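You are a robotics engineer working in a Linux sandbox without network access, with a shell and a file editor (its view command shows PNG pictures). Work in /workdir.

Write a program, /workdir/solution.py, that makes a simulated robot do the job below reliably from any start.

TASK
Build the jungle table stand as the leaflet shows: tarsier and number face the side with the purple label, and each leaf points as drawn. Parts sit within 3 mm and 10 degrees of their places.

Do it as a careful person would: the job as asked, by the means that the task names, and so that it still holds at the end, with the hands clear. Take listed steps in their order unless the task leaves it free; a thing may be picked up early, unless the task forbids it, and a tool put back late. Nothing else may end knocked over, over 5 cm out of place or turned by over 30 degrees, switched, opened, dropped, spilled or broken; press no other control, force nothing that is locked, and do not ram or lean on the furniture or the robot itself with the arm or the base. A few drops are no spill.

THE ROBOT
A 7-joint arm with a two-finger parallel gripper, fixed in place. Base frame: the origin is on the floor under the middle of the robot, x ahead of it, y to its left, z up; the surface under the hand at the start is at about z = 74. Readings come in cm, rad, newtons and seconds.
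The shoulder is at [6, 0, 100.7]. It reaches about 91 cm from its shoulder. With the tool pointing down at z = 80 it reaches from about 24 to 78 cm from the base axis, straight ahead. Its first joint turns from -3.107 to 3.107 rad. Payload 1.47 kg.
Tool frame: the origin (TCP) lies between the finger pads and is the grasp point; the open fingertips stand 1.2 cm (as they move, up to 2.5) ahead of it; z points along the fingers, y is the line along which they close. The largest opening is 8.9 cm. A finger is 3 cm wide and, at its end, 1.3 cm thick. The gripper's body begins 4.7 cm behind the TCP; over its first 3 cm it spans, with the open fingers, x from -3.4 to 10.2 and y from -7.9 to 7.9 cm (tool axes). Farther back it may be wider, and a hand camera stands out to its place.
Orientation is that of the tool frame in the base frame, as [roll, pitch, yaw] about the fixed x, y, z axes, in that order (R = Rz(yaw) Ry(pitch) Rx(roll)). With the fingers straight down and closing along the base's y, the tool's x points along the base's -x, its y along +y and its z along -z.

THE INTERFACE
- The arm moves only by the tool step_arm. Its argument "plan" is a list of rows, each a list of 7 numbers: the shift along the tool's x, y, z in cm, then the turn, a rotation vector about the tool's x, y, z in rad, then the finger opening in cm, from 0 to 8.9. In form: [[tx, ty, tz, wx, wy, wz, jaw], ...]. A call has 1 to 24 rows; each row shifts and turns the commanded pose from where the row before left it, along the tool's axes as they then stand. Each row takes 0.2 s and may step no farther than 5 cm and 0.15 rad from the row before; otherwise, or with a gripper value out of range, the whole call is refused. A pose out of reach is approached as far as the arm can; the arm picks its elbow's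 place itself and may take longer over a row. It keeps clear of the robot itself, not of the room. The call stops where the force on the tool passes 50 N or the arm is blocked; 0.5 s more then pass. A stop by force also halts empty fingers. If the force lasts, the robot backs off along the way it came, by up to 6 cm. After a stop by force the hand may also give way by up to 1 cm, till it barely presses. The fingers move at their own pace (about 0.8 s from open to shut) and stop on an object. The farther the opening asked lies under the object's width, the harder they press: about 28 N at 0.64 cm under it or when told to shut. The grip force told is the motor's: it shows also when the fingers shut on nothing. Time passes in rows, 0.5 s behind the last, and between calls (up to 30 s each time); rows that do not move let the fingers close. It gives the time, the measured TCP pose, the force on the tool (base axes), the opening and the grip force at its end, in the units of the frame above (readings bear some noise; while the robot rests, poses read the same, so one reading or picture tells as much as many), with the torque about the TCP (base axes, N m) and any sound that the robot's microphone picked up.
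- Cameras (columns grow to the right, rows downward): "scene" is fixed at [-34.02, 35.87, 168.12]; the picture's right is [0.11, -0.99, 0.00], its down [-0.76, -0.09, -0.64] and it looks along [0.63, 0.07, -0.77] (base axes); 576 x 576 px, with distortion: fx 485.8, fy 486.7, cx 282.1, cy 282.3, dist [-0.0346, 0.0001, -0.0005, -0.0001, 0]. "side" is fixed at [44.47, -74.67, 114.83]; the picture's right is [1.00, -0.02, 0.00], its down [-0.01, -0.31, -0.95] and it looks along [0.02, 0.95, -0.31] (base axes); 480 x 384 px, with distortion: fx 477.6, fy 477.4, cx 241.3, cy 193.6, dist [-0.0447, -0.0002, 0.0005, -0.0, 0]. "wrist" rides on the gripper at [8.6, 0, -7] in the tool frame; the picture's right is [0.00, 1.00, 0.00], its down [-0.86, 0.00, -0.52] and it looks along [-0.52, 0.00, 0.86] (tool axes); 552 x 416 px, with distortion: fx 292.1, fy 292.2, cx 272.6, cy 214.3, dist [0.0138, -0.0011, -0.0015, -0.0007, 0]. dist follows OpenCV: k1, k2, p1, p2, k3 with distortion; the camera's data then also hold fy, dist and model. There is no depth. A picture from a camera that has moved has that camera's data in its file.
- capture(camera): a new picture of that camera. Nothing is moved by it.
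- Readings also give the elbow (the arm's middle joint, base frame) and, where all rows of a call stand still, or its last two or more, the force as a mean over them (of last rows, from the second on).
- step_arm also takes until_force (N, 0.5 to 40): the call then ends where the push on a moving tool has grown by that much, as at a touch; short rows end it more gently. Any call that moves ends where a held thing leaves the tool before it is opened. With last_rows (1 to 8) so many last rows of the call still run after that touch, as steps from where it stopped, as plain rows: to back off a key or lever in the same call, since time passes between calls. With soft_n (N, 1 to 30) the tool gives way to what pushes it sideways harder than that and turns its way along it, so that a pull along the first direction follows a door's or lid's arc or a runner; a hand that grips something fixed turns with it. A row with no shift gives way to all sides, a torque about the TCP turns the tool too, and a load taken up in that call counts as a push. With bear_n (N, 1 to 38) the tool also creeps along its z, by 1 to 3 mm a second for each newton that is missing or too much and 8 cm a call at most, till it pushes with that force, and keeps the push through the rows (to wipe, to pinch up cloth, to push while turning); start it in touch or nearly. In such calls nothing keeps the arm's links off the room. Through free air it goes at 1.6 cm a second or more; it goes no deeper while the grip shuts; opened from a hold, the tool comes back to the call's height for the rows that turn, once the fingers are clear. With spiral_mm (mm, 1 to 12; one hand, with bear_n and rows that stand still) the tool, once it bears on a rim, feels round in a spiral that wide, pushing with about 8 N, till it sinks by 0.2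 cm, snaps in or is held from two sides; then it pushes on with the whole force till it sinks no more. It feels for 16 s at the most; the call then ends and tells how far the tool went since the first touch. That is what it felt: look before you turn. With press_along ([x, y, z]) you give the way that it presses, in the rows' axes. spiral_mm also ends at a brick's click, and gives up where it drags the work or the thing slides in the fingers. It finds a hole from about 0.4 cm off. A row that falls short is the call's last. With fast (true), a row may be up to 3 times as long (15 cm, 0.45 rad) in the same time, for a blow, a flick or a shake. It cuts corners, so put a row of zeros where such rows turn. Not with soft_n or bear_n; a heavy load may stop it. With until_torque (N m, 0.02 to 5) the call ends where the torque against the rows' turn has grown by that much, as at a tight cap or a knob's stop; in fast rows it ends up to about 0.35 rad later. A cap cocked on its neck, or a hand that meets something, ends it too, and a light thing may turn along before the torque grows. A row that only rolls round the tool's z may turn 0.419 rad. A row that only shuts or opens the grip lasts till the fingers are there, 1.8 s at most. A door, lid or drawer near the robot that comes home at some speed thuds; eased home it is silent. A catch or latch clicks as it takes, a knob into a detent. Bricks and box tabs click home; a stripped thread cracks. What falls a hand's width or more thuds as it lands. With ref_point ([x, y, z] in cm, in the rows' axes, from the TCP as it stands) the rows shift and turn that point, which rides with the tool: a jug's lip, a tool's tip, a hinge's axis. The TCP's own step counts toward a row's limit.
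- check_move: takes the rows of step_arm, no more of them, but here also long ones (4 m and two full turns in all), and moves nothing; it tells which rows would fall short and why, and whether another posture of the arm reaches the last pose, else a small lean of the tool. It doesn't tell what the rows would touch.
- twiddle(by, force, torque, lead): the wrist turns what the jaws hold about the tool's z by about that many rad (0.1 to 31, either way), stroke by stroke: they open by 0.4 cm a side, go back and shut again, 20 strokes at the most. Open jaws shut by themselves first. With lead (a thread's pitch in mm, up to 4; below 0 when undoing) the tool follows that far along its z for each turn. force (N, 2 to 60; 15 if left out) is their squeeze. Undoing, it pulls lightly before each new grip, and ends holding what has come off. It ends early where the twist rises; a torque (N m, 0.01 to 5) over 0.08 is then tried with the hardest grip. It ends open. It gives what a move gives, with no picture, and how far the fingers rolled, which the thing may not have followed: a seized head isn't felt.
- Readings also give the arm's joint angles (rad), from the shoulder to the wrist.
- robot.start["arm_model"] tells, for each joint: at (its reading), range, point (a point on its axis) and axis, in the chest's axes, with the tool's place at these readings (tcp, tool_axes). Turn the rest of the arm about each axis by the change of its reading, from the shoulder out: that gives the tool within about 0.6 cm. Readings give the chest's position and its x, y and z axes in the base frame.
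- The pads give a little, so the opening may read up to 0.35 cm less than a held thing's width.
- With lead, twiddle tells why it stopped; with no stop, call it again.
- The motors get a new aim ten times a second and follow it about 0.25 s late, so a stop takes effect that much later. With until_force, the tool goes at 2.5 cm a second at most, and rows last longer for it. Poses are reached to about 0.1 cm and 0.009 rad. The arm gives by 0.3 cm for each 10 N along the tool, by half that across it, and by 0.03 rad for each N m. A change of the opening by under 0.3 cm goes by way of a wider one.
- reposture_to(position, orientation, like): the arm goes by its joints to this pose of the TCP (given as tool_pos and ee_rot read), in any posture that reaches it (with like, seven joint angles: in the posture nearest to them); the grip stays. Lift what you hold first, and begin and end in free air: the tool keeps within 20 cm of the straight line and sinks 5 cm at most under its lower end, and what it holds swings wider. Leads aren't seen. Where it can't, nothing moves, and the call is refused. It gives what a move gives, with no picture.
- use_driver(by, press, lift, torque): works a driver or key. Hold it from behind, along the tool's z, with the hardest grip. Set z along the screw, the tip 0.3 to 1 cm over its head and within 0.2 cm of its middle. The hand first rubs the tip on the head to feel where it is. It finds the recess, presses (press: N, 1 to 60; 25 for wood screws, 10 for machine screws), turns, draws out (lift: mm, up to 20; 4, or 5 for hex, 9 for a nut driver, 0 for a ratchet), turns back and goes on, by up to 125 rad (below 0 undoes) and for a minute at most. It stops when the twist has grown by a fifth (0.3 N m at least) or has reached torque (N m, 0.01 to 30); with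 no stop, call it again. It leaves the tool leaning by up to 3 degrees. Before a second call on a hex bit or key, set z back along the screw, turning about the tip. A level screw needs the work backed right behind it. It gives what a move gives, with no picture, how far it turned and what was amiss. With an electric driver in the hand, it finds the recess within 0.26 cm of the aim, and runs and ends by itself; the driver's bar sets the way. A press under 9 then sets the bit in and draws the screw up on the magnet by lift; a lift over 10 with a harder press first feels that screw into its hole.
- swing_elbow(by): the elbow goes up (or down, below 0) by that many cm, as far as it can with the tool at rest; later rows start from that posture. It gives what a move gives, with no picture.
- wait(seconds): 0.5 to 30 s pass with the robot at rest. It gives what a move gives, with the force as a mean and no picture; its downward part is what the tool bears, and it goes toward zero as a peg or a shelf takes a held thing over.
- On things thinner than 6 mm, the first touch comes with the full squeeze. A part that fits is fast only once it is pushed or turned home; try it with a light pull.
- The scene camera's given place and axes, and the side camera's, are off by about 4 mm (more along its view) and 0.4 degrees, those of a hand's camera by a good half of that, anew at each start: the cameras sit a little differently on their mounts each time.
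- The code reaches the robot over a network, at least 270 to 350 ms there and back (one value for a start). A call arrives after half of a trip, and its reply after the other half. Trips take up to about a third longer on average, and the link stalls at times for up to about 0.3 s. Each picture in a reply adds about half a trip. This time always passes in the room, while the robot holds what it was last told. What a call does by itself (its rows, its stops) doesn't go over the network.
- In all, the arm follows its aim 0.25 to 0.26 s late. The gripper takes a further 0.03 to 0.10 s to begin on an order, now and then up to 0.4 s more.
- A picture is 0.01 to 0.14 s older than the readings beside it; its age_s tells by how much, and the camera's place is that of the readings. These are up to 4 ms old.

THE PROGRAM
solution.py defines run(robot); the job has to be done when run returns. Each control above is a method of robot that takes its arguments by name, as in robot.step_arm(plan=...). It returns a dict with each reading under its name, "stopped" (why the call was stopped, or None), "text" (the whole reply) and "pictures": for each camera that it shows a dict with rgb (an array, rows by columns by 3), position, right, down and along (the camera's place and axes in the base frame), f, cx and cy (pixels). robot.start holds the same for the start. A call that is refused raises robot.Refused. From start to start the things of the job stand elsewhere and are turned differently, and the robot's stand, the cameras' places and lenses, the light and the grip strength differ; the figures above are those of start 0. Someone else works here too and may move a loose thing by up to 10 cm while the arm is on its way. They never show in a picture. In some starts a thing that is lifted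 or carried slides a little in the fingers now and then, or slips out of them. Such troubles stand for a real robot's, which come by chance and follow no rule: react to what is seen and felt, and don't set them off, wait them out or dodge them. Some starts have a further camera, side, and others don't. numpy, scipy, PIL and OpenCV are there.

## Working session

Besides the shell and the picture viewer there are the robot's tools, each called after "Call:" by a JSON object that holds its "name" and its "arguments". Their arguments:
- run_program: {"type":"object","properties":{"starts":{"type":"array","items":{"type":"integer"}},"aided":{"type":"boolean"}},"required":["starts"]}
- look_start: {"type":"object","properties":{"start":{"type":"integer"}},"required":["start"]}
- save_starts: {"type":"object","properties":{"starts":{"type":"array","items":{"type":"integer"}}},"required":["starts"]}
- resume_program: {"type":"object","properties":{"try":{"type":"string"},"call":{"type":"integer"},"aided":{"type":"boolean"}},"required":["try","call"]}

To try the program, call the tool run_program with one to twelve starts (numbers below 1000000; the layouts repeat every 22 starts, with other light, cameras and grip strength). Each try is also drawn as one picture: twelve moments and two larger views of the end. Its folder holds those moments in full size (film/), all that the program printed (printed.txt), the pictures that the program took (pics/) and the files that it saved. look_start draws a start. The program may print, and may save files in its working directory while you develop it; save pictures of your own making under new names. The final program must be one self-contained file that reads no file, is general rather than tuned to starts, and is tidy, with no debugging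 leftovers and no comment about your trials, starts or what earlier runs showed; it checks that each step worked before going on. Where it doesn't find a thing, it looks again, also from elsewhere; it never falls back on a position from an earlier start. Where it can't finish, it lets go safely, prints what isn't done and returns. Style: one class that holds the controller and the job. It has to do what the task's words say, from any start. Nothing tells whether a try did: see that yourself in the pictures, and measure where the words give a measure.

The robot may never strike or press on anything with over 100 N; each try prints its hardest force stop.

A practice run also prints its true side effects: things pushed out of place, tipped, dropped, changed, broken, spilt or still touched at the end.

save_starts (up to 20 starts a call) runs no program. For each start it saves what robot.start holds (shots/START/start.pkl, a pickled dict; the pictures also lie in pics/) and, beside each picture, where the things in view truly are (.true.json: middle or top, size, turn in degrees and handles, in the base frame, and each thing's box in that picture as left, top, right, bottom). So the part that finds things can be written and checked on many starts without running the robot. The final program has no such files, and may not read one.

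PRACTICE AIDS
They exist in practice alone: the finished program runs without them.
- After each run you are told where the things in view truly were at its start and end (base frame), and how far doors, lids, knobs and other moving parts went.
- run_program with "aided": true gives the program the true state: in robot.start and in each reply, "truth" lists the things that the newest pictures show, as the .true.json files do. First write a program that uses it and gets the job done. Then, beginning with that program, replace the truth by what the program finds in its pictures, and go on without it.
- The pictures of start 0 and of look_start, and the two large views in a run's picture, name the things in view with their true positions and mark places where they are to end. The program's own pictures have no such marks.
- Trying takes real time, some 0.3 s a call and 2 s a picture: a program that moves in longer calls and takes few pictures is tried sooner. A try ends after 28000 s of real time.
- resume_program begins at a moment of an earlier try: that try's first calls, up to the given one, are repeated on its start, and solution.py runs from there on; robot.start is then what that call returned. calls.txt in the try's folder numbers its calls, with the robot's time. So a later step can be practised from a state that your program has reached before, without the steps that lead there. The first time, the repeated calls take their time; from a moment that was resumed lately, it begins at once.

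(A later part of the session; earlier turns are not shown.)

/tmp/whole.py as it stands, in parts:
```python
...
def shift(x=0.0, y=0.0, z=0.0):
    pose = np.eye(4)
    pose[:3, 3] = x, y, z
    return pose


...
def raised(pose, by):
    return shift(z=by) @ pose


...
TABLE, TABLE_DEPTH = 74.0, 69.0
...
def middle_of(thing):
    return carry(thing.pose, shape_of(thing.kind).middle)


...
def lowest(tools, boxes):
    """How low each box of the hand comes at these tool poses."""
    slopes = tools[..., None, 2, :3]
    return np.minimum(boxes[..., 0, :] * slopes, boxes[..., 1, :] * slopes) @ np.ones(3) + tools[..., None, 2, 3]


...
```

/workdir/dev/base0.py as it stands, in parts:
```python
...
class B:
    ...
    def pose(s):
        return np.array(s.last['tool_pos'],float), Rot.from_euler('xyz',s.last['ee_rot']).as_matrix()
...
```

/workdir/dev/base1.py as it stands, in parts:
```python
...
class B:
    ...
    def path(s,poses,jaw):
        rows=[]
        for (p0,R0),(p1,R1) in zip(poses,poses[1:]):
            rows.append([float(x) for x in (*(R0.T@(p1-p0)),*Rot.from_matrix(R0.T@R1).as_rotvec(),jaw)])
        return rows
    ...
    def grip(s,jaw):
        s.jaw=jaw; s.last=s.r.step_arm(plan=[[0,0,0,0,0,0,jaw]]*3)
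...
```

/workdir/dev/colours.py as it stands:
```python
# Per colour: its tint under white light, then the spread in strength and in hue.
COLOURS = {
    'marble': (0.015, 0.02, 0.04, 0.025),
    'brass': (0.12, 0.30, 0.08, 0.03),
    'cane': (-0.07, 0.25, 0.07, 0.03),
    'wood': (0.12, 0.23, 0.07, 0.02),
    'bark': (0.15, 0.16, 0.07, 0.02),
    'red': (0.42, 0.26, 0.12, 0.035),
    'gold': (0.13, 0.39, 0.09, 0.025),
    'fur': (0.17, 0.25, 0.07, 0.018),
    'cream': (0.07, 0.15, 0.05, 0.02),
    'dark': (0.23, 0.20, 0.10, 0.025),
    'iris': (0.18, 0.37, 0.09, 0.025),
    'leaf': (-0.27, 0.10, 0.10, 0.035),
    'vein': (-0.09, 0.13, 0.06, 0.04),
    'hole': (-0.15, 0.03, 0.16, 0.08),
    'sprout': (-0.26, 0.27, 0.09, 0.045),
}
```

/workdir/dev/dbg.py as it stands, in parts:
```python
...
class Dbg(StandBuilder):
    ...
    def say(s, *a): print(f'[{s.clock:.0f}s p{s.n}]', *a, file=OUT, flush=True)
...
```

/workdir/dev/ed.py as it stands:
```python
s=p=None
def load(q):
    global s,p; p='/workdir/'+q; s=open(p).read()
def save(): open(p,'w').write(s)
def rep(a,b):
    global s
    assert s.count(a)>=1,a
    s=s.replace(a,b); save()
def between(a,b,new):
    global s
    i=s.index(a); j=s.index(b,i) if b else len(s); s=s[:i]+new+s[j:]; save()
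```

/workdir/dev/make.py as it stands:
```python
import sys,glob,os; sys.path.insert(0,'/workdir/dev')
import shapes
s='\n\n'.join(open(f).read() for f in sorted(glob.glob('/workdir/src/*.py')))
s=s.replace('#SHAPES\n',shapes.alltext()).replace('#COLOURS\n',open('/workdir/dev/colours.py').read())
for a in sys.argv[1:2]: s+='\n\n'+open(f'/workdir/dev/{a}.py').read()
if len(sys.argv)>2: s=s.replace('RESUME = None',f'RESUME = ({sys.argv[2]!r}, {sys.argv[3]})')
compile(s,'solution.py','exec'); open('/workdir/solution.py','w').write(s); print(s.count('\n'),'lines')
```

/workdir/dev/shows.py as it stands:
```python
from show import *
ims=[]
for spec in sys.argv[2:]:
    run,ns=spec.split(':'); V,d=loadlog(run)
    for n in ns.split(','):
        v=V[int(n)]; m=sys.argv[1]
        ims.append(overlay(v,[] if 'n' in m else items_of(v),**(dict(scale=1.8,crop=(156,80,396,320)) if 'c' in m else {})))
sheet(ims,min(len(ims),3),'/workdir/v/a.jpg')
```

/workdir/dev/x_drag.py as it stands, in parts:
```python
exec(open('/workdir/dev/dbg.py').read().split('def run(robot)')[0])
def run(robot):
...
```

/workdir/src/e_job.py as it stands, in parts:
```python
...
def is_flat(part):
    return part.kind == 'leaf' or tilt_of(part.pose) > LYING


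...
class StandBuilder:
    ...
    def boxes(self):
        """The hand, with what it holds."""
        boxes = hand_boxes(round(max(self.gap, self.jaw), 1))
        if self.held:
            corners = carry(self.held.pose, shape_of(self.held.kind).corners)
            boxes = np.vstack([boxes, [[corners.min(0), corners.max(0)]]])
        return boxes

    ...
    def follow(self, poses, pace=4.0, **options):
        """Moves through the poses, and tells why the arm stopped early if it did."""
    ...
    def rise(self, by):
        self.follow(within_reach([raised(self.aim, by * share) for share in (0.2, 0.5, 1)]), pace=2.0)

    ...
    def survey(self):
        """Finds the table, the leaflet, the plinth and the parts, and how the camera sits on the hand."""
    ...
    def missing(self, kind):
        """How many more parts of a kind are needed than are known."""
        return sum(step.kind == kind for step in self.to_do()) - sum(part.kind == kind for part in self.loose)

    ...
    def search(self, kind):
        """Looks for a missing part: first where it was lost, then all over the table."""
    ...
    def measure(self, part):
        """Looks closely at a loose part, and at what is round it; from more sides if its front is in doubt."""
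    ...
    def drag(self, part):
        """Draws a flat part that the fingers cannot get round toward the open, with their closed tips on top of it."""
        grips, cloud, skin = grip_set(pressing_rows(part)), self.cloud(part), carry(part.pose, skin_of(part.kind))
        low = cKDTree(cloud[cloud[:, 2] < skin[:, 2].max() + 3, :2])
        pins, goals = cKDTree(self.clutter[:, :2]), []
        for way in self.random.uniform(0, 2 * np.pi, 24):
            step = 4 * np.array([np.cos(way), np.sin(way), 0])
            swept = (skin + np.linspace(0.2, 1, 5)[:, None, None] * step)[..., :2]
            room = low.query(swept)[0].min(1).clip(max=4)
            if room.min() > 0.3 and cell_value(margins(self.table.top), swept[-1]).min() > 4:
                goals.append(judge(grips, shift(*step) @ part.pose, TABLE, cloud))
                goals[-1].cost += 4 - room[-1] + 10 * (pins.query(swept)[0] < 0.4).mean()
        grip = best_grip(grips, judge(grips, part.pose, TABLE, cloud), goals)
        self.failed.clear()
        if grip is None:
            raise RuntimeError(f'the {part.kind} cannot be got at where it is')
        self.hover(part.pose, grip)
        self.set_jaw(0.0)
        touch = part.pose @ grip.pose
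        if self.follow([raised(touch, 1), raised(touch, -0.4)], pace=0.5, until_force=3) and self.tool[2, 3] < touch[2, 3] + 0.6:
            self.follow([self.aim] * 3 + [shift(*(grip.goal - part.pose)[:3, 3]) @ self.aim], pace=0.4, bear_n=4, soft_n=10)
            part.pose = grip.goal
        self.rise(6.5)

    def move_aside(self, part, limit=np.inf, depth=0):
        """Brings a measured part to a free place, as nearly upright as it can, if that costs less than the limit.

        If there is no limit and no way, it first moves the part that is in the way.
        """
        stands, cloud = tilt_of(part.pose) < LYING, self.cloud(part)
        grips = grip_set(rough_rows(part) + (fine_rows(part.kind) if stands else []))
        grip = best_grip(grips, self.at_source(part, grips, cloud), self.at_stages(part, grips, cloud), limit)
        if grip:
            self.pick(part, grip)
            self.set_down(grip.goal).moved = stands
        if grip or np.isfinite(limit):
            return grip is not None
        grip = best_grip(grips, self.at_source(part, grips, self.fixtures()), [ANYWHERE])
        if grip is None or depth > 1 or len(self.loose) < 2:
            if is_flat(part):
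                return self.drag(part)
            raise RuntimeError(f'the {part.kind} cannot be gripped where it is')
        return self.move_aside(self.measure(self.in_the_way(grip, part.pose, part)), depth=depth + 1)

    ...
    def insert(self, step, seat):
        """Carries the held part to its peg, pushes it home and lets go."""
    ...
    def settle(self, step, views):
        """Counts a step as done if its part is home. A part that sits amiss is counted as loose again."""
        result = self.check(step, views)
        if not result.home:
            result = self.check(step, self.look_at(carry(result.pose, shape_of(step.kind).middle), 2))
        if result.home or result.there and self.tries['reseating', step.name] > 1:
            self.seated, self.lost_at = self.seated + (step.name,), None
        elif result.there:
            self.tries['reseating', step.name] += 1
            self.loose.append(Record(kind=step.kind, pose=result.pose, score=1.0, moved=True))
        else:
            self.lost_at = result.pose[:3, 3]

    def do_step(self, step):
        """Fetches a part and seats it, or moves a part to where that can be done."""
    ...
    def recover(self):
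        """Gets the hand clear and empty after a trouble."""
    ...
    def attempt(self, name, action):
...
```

```bash
cd /workdir && head -30 runs/032_start212/trace.txt | cut -c1-170; grep -c drag runs/032_start212/trace.txt; grep -E "drag|STOP|SOUND|inspected" runs/032_start212/trace.txt | sed -n 8,40p | cut -c1-150; sed -n 672,684p runs/032_start212/calls.txt | cut -c1-200
```

```text
[1483s p0] ===== back leaf call 656
[1511s p4] measured leaf 0.90 [53.07  8.4  74.51] yaw -81 tilt 22 loose 4 clutter 1175
[1511s p4] measured leaf 0.90 [53.07  8.4  74.51] yaw -81 tilt 22 loose 4 clutter 1175
[1511s p4] aside leaf inf 0
[1511s p4] drag leaf
[1525s p4] gap 0.01 22.7
[1531s p4] dragged [0. 0. 0.] [55.13  8.29 84.68]
[1531s p4] ===== back leaf call 672
[1540s p6] measured leaf 0.90 [53.12  8.43 74.48] yaw -82 tilt 22 loose 4 clutter 1204
[1540s p6] aside leaf inf 0
[1540s p6] drag leaf
[1554s p6] gap 0.02 22.8
[1560s p6] dragged [0. 0. 0.] [55.37  8.34 84.35]
[1560s p6] ===== back leaf call 682
[1568s p8] measured leaf 0.91 [52.91  7.93 74.5 ] yaw -73 tilt 22 loose 4 clutter 926
[1568s p8] aside leaf inf 0
[1568s p8] drag leaf
[1582s p8] gap 0.0 22.7
[1588s p8] dragged [0. 0. 0.] [54.76  8.01 84.45]
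[1588s p8] ===== back leaf call 692
[1597s p10] measured leaf 0.90 [53.01  6.74 74.43] yaw -70 tilt 21 loose 4 clutter 365
[1597s p10] aside leaf inf 0
[1597s p10] drag leaf
[1610s p10] gap 0.0 23.0
[1616s p10] dragged [0. 0. 0.] [55.17  6.83 84.24]
[1616s p10] ===== back leaf call 702
[1624s p12] measured leaf 0.88 [53.04  6.76 74.49] yaw -70 tilt 22 loose 4 clutter 314
[1624s p12] aside leaf inf 0
[1624s p12] drag leaf
[1638s p12] gap 0.0 22.0
54
[1616s p10] dragged [0. 0. 0.] [55.17  6.83 84.24]
[1624s p12] drag leaf
[1644s p12] dragged [0. 0. 0.] [55.12  6.74 84.34]
[1655s p14] drag leaf
[1676s p14] dragged [0. 0. 0.] [55.32  6.95 84.5 ]
[1684s p16] drag leaf
[1704s p16] dragged [0. 0. 0.] [55.15  6.69 84.31]
[1712s p18] drag leaf
[1730s p18] dragged [0. 0. 0.] [55.2   6.76 84.48]
[1739s p20] drag leaf
[1759s p20] dragged [0. 0. 0.] [55.16  6.81 84.35]
[1769s p22] drag leaf
[1787s p22] dragged [0. 0. 0.] [55.3   6.9  84.66]
[1798s p24] drag leaf
[1817s p24] dragged [0. 0. 0.] [55.17  6.81 84.32]
[1828s p26] drag leaf
[1846s p26] dragged [0. 0. 0.] [55.26  6.99 84.36]
[1855s p28] drag leaf
[1874s p28] dragged [0. 0. 0.] [55.23  6.9  84.46]
[1886s p30] drag leaf
[1903s p30] dragged [0. 0. 0.] [55.22  6.72 84.36]
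[1913s p32] drag leaf
[1930s p32] dragged [0. 0. 0.] [55.33  6.87 84.39]
[1940s p34] drag leaf
[1960s p34] dragged [0. 0. 0.] [55.38  6.75 84.37]
[1968s p36] drag leaf
[1989s p36] dragged [0. 0. 0.] [55.39  6.91 84.36]
[1997s p38] drag leaf
[2018s p38] dragged [0. 0. 0.] [55.36  6.79 84.26]
[2027s p40] drag leaf
[2050s p40] dragged [0. 0. 0.] [55.52  6.94 84.25]
[2062s p42] drag leaf
[2082s p42] dragged [0. 0. 0.] [54.96  6.74 84.4 ]
672 1530.9 s step_arm
673 1533.3 s step_arm
674 1535.1 s step_arm
675 1535.4 s capture
676 1539.5 s step_arm
677 1539.8 s capture
678 1548.5 s step_arm
679 1553.1 s step_arm
680 1554.3 s step_arm
681 1558.5 s step_arm
682 1560.1 s step_arm
683 1562.3 s step_arm
684 1564.2 s step_arm
```

```bash
cd /workdir && grep -n -E "STOP|SOUND|inspected|!!|grip|END" runs/032_start212/trace.txt | cut -c1-150 | head; tail -22 runs/032_start212/trace.txt | cut -c1-130; cd dev; OMP_NUM_THREADS=1 python3 shows.py n 032_start212:1,3,4
```

```text
163:[2292s p56] STOP stopped in row 17: the force on the tool changed by as much as was ask [ 0.2 -0.6 -1.1] [54.7, 4.48, 77.67]
169:[2323s p60] grip w3.69 cost 15.81 [ 4.46  0.09 -0.54] pitch 137 q [ 0.14  0.43  0.17  1.76 -0.09  0.95  0.06]
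170:[2338s p61] STOP stopped in row 11: the force on the tool changed by as much as was ask [ 0.2 -0.3  1.2] [58.42, 14.71, 77.74]
176:[2356s p62] STOP stopped in row 8: the force on the tool changed by as much as was aske [ 0.3 -0.8  1. ] [67.84, -24.1, 78.88]
181:[2391s p66] grip w2.70 cost 2.53 [-1.03 -0.38  2.63] pitch 0 q [-0.38  0.91 -0.03  0.99  0.02  1.25  0.  ]
197:[2477s p78] grip w3.58 cost 37.82 [5.03 0.53 3.12] pitch 18 q [-0.12  0.11  0.45  2.21 -0.07  0.83 -1.45]
198:[2491s p79] STOP stopped in row 11: the force on the tool changed by as much as was ask [0.1 0.1 0.7] [52.31, 12.9, 77.69]
199:[2491s p79] !! back leaf the fingers met something beside the leaf
200:[2495s p79] END 13 cpu 259 wall 1097 {'step_arm': 734, 'capture': 97, 'swing_elbow': 6}
[2391s p66] measured leaf 0.73 [ 68.86 -22.21  74.53] yaw -122 tilt 22 loose 4 clutter 182
[2391s p66] aside leaf 3.5 0
[2391s p66] grip w2.70 cost 2.53 [-1.03 -0.38  2.63] pitch 0 q [-0.38  0.91 -0.03  0.99  0.02  1.25  0.  ]
[2406s p67] gap 2.7 28.1
[2408s p67] load -0.0 0.020
[2409s p67] route n21 bow 0 high 9
[2420s p68] held [0.09 0.02 0.08] [0.5 0.1 1.7] m0.51 | [ 46.4   10.8  -90.91] [-177.2  -31.3   -0.3] m0.51 gap 2.7
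[2420s p68] stand [0.02 0.02 0.03] [ 0.   0.2 -0.3] m0.27 m0.10
[2420s p68]   seat [ 0.02  0.02 -0.  ] [ 0.  0. -0.]
[2426s p68] press left -0.45 [ 0.05 -0.04] [-0.4  0.4 -1. ]
[2429s p69] check [-0.05 -0.01  0.28] [-0.3 -0.7  1.5] m0.07 False False
[2440s p71] check [-0.01  0.1  -0.16] [-0.8 -0.6 -1. ] m0.08 False False
[2440s p71] ===== back leaf call 990
[2443s p72] check [-0.04  0.08 -0.22] [-0.2 -1.3 -0.5] m0.07 False False
[2451s p74] check [0.   0.07 0.08] [-0.3  0.5 -0.8] m0.06 False False
[2461s p76] new leaf 0.88 [47.59 10.15 74.5 ] tilt 19
[2477s p78] measured leaf 0.91 [47.61 10.15 74.53] yaw 33 tilt 19 loose 4 clutter 1204
[2477s p78] aside leaf inf 0
[2477s p78] grip w3.58 cost 37.82 [5.03 0.53 3.12] pitch 18 q [-0.12  0.11  0.45  2.21 -0.07  0.83 -1.45]
[2491s p79] STOP stopped in row 11: the force on the tool changed by as much as was ask [0.1 0.1 0.7] [52.31, 12.9, 77.69]
[2491s p79] !! back leaf the fingers met something beside the leaf
[2495s p79] END 13 cpu 259 wall 1097 {'step_arm': 734, 'capture': 97, 'swing_elbow': 6}
```

View /workdir/v/a.jpg

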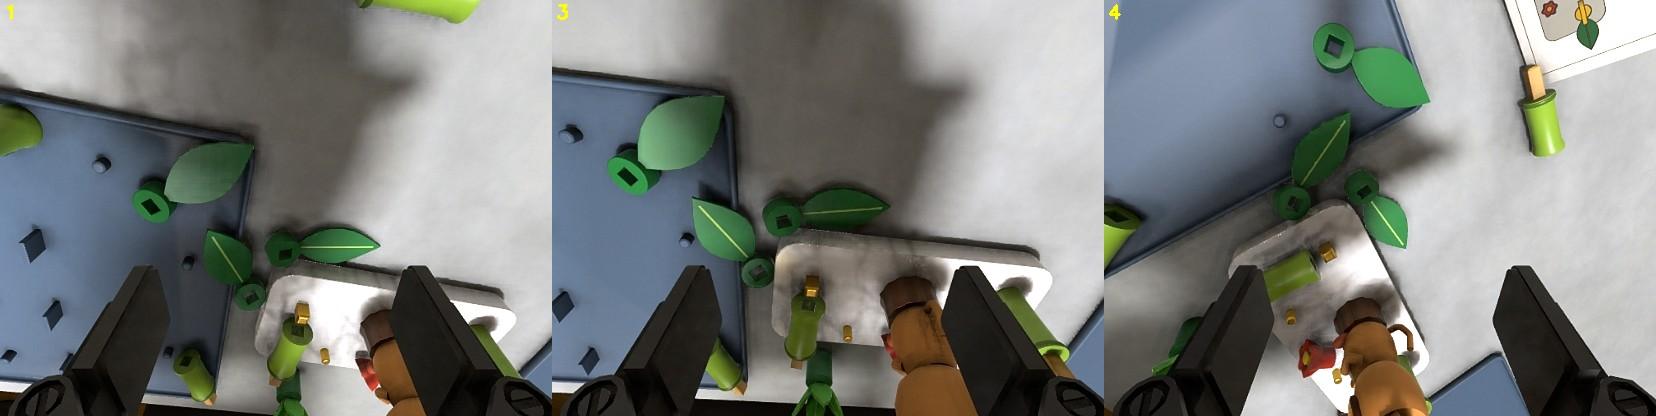

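```bash
cd /workdir && python3 - <<'P'
import sys; sys.path.insert(0,'dev')
from ed import *
load('src/e_job.py')
between("        touch = part.pose @ grip.pose\n","    def move_aside",'''        touch = part.pose @ grip.pose
        deepest = raised(touch, max(skin[:, 2].min(), TABLE) + 0.25 - lowest(touch, self.boxes()).min())
        if self.follow([raised(touch, 1), deepest], pace=0.5, until_force=3) and self.tool[2, 3] < touch[2, 3] + 0.6:
            self.follow([self.aim] * 3 + [shift(*(grip.goal - part.pose)[:3, 3]) @ self.aim], pace=0.4, bear_n=4, soft_n=10)
            part.pose = grip.goal
        self.rise(6.5)

''')
rep("""        else:
            self.lost_at = result.pose[:3, 3]
""","""        else:
            self.lost_at, self.alarmed = result.pose[:3, 3], True
""")
open('dev/dbgg.py','w').write(open('dev/dbg.py').read()+'''
def work(s):
    s.survey()
    if s.missing('ear') > 0: s.search('ear')
    for part in [p for p in s.loose if is_flat(p)]:
        for k in range(2):
            def go():
                s.measure(part); a = middle_of(part); s.drag(part); want = middle_of(part) - a; s.measure(part); s.say('RESULT', part.kind, want, middle_of(part) - a)
            if not s.attempt('drag', go): s.recover()
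Dbg.work = work
''')
P
rm -f runs/032_start212/log.pkl; python3 dev/make.py dbgg
```

```text
2122 lines
```

Call:
{"name": "run_program", "arguments": {"starts": [3,21,14], "aided": true}}

```text
start 3: the program ran to its end; ended at 391 s after 155 calls; force stops 0; side effects: none; picture: runs/033_start3/film.png
truly, at the start (base frame, cm): marble plinth middle [42.0, -3.1, 75.8], turned -11.0 degrees; bamboo cane middle [63.2, 46.0, 77.9], turned -171.0 degrees; bamboo cane middle [52.9, 25.2, 78.4], turned -167.0 degrees; bamboo cane middle [60.8, -0.7, 77.9], turned 59.0 degrees; bamboo cane middle [75.6, 0.5, 77.9], turned 127.0 degrees; bamboo cane middle [41.8, 20.5, 78.4], turned -7.0 degrees; bamboo leaf middle [52.3, 38.2, 75.5], turned 156.0 degrees; bamboo leaf middle [50.2, 19.4, 75.9], turned -177.0 degrees; bamboo leaf middle [32.3, 26.5, 75.3], turned -118.0 degrees; leaf crown middle [34.6, 15.0, 77.1], turned -43.0 degrees; number sign middle [64.7, -27.4, 77.8], turned 115.0 degrees; tree stump middle [50.1, -15.7, 76.4], turned -8.0 degrees; tarsier body middle [66.6, -9.0, 76.8], turned 38.0 degrees; tarsier head middle [45.7, -33.5, 76.9], turned 82.0 degrees; tarsier ear middle [28.2, -43.8, 74.9], turned -94.0 degrees; tarsier ear middle [27.5, -35.6, 75.5], turned -178.0 degrees
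truly, at the end (base frame, cm): marble plinth middle [42.0, -3.1, 75.8], turned -11.0 degrees; bamboo cane middle [63.2, 46.0, 77.9], turned -171.0 degrees; bamboo cane middle [53.5, 24.5, 78.4], turned -169.0 degrees; bamboo cane middle [60.8, -0.7, 77.9], turned 59.0 degrees; bamboo cane middle [75.6, 0.5, 77.9], turned 127.0 degrees; bamboo cane middle [42.3, 20.2, 78.4], turned -8.0 degrees; bamboo leaf middle [54.7, 33.0, 75.1], turned 148.0 degrees; bamboo leaf middle [51.9, 17.9, 75.6], turned 175.0 degrees; bamboo leaf middle [38.9, 29.8, 75.1], turned -120.0 degrees; leaf crown middle [34.5, 14.7, 77.1], turned -40.0 degrees; number sign middle [64.7, -27.4, 77.8], turned 115.0 degrees; tree stump middle [50.1, -15.7, 76.4], turned -8.0 degrees; tarsier body middle [66.6, -9.0, 76.8], turned 38.0 degrees; tarsier head middle [45.7, -33.5, 76.9], turned 82.0 degrees; tarsier ear middle [28.2, -43.8, 74.9], turned -94.0 degrees; tarsier ear middle [27.5, -35.6, 75.5], turned -178.0 degrees
END 0 390.3 48 cpu 60 wall 401

start 21: the program ran to its end; ended at 409 s after 172 calls; force stops 0; side effects: none; picture: runs/033_start21/film.png
truly, at the start (base frame, cm): marble plinth middle [75.3, -16.3, 75.8], turned 176.0 degrees; bamboo cane middle [61.4, 40.8, 77.9], turned -44.0 degrees; bamboo cane middle [48.0, -8.8, 77.9], turned 48.0 degrees; bamboo cane middle [62.6, 25.2, 77.9], turned -4.0 degrees; bamboo cane middle [49.8, 0.3, 77.9], turned 98.0 degrees; bamboo cane middle [29.7, -14.3, 77.9], turned -97.0 degrees; bamboo leaf middle [29.9, 3.9, 75.0], turned 86.0 degrees; bamboo leaf middle [42.0, 24.7, 75.9], turned -90.0 degrees; bamboo leaf middle [29.3, 12.7, 75.4], turned 178.0 degrees; leaf crown middle [50.4, 24.5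, 77.6], turned -32.0 degrees; number sign middle [77.2, -46.6, 77.8], turned 39.0 degrees; tree stump middle [53.5, -17.5, 75.9], turned 86.0 degrees; tarsier body middle [35.7, -55.3, 76.8], turned -55.0 degrees; tarsier head middle [68.5, -35.3, 76.4], turned 121.0 degrees; tarsier ear middle [40.6, -34.6, 76.0], turned -81.0 degrees; tarsier ear middle [25.7, -50.2, 74.6], turned -53.0 degrees
truly, at the end (base frame, cm): marble plinth middle [75.3, -16.3, 75.8], turned 176.0 degrees; bamboo cane middle [61.4, 40.8, 77.9], turned -44.0 degrees; bamboo cane middle [48.0, -8.8, 77.9], turned 48.0 degrees; bamboo cane middle [62.6, 25.2, 77.9], turned -4.0 degrees; bamboo cane middle [49.8, 0.3, 77.9], turned 98.0 degrees; bamboo cane middle [29.7, -14.3, 77.9], turned -97.0 degrees; bamboo leaf middle [32.4, 1.1, 75.8], turned 109.0 degrees; bamboo leaf middle [40.7, 24.4, 75.1], turned -143.0 degrees; bamboo leaf middle [34.9, 16.1, 75.1], turned 177.0 degrees; leaf crown middle [50.4, 24.5, 77.6], turned -31.0 degrees; number sign middle [77.2, -46.6, 77.8], turned 39.0 degrees; tree stump middle [53.5, -17.5, 75.9], turned 86.0 degrees; tarsier body middle [35.7, -55.3, 76.8], turned -55.0 degrees; tarsier head middle [68.5, -35.3, 76.4], turned 121.0 degrees; tarsier ear middle [40.6, -34.6, 76.0], turned -81.0 degrees; tarsier ear middle [25.7, -50.2, 74.6], turned -53.0 degrees
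END 0 408.5 50 cpu 58 wall 404

start 14: the program ran to its end; ended at 397 s after 159 calls; force stops 0; side effects: none; picture: runs/033_start14/film.png
truly, at the start (base frame, cm): marble plinth middle [45.9, -2.4, 75.8], turned -92.0 degrees; bamboo cane middle [46.8, 21.4, 78.4], turned 28.0 degrees; bamboo cane middle [60.9, -1.4, 77.9], turned 65.0 degrees; bamboo cane middle [60.0, 5.8, 77.9], turned -129.0 degrees; bamboo cane middle [59.1, 26.4, 78.4], turned 13.0 degrees; bamboo cane middle [43.6, 13.9, 78.4], turned 73.0 degrees; bamboo leaf middle [59.5, 38.3, 75.2], turned -91.0 degrees; bamboo leaf middle [42.0, 29.7, 75.9], turned -90.0 degrees; bamboo leaf middle [30.1, 18.6, 75.3], turned -109.0 degrees; leaf crown middle [35.1, 3.8, 77.1], turned 173.0 degrees; number sign middle [39.7, -40.0, 78.3], turned 39.0 degrees; tree stump middle [51.0, -34.4, 76.4], turned -43.0 degrees; tarsier body middle [31.6, -4.2, 76.8], turned -117.0 degrees; tarsier head middle [57.3, -25.7, 76.9], turned -178.0 degrees; tarsier ear middle [79.1, -21.7, 75.5], turned 157.0 degrees; tarsier ear middle [32.7, -11.8, 75.5], turned -108.0 degrees
truly, at the end (base frame, cm): marble plinth middle [45.9, -2.4, 75.8], turned -92.0 degrees; bamboo cane middle [46.8, 21.4, 78.4], turned 28.0 degrees; bamboo cane middle [60.9, -1.4, 77.9], turned 65.0 degrees; bamboo cane middle [60.0, 5.8, 77.9], turned -129.0 degrees; bamboo cane middle [59.1, 26.4, 78.4], turned 13.0 degrees; bamboo cane middle [43.6, 13.9, 78.4], turned 73.0 degrees; bamboo leaf middle [57.7, 42.7, 74.6], turned -89.0 degrees; bamboo leaf middle [36.9, 28.1, 75.1], turned -55.0 degrees; bamboo leaf middle [31.8, 14.3, 75.3], turned -110.0 degrees; leaf crown middle [35.1, 3.8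, 77.1], turned 173.0 degrees; number sign middle [39.7, -40.0, 78.3], turned 39.0 degrees; tree stump middle [51.0, -34.4, 76.4], turned -43.0 degrees; tarsier body middle [31.6, -4.2, 76.8], turned -117.0 degrees; tarsier head middle [57.3, -25.7, 76.9], turned -178.0 degrees; tarsier ear middle [79.1, -21.7, 75.5], turned 157.0 degrees; tarsier ear middle [32.7, -11.8, 75.5], turned -108.0 degrees
END 0 395.9 50 cpu 69 wall 410
```

```bash
cd /workdir; ls; ls src dev runs | head -100; wc -l src/*.py
```

```text
dev
pics
runs
shots
solution.py
src
start0
v
dev:
ba.pkl
base0.py
base1.py
cam.py
colours.py
data.py
dbg.py
dbgd.py
dbgg.py
dbgx.py
drops.py
ed.py
fitshape.py
fitted.json
lib.py
make.py
mock.py
presses.py
shapes.py
sheet.py
show.py
showfit.py
shows.py
slips.py
t1.py
t10.py
t11.py
t12.py
t13.py
t14.py
t15.py
t16.py
t17.py
t18.py
t19.py
t2.py
t20.py
t21.py
t22.py
t23.py
t24.py
t25.py
t26.py
t27.py
t28.py
t29.py
t3.py
t30.py
t31.py
t32.py
t33.py
t34.py
t35.py
t36.py
t37.py
t38.py
t39.py
t4.py
t40.py
t41.py
t42.py
t43.py
t5.py
t6.py
t7.py
t8.py
t9.py
tr.sh
x_bias.py
x_drag.py
x_move.py
x_reach.py
x_short.py
x_survey.py

runs:
002_start1
004_start1
005_start1
006_start1
007_start1
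008_start1
009_start1
010_start1
010_start10
010_start4
011_start1
011_start4
012_start21
013_start21
014_start21
015_start21
016_start0
016_start1
016_start10
016_start11
016_start2
016_start3
016_start4
  214 src/a_geo.py
  217 src/b_vis.py
  350 src/c_find.py
  345 src/d_plan.py
  800 src/e_job.py
 1926 total
```

```bash
cd /workdir; for d in runs/033*; do echo == $d; grep -n "RESULT" $d/trace.txt | cut -c1-220; done; cat dev/make.py
```

```text
== runs/033_start14
9:[189s p28] RESULT leaf [-1.66  3.64  0.  ] [-1.06  2.12 -0.13]
16:[233s p32] RESULT leaf [-2.15  3.37  0.  ] [-0.69  2.24 -0.36]
24:[280s p38] RESULT leaf [-2.98 -2.67  0.  ] [-3.6   0.26  0.38]
31:[319s p42] RESULT leaf [-1.6  -3.66  0.  ] [-1.57 -1.92 -1.18]
39:[355s p46] RESULT leaf [ 3.87 -1.01  0.  ] [ 3.7  -0.79 -0.23]
47:[396s p50] RESULT leaf [-2.   -3.46  0.  ] [-2.06 -3.45  0.18]
== runs/033_start21
10:[210s p30] RESULT leaf [-4.   -0.19  0.  ] [-0.23  0.02  0.02]
17:[250s p34] RESULT leaf [-3.91 -0.85  0.  ] [-1.03 -0.31 -0.8 ]
24:[293s p38] RESULT leaf [ 1.29 -3.79  0.  ] [ 0.56 -2.09 -0.11]
31:[334s p42] RESULT leaf [ 1.78 -3.58  0.  ] [ 1.88 -0.73  0.77]
38:[373s p46] RESULT leaf [3.99 0.34 0.  ] [ 3.2   0.66 -0.09]
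45:[408s p50] RESULT leaf [2.63 3.01 0.  ] [ 2.35  2.8  -0.17]
== runs/033_start3
9:[193s p28] RESULT leaf [-0.97 -3.88  0.  ] [-1.25 -3.77 -0.39]
16:[231s p32] RESULT leaf [ 3.73 -1.43  0.  ] [ 2.81 -0.75  0.01]
23:[271s p36] RESULT leaf [ 3.96 -0.54  0.  ] [ 2.51 -0.25 -0.33]
30:[313s p40] RESULT leaf [-3.21 -2.39  0.  ] [-1.02 -1.53 -0.02]
37:[353s p44] RESULT leaf [3.75 1.39 0.  ] [ 3.34  1.31 -0.07]
44:[390s p48] RESULT leaf [3.01 2.64 0.  ] [3.02 2.67 0.03]
import sys,glob,os; sys.path.insert(0,'/workdir/dev')
import shapes
s='\n\n'.join(open(f).read() for f in sorted(glob.glob('/workdir/src/*.py')))
s=s.replace('#SHAPES\n',shapes.alltext()).replace('#COLOURS\n',open('/workdir/dev/colours.py').read())
for a in sys.argv[1:2]: s+='\n\n'+open(f'/workdir/dev/{a}.py').read()
if len(sys.argv)>2: s=s.replace('RESUME = None',f'RESUME = ({sys.argv[2]!r}, {sys.argv[3]})')
compile(s,'solution.py','exec'); open('/workdir/solution.py','w').write(s); print(s.count('\n'),'lines')
```

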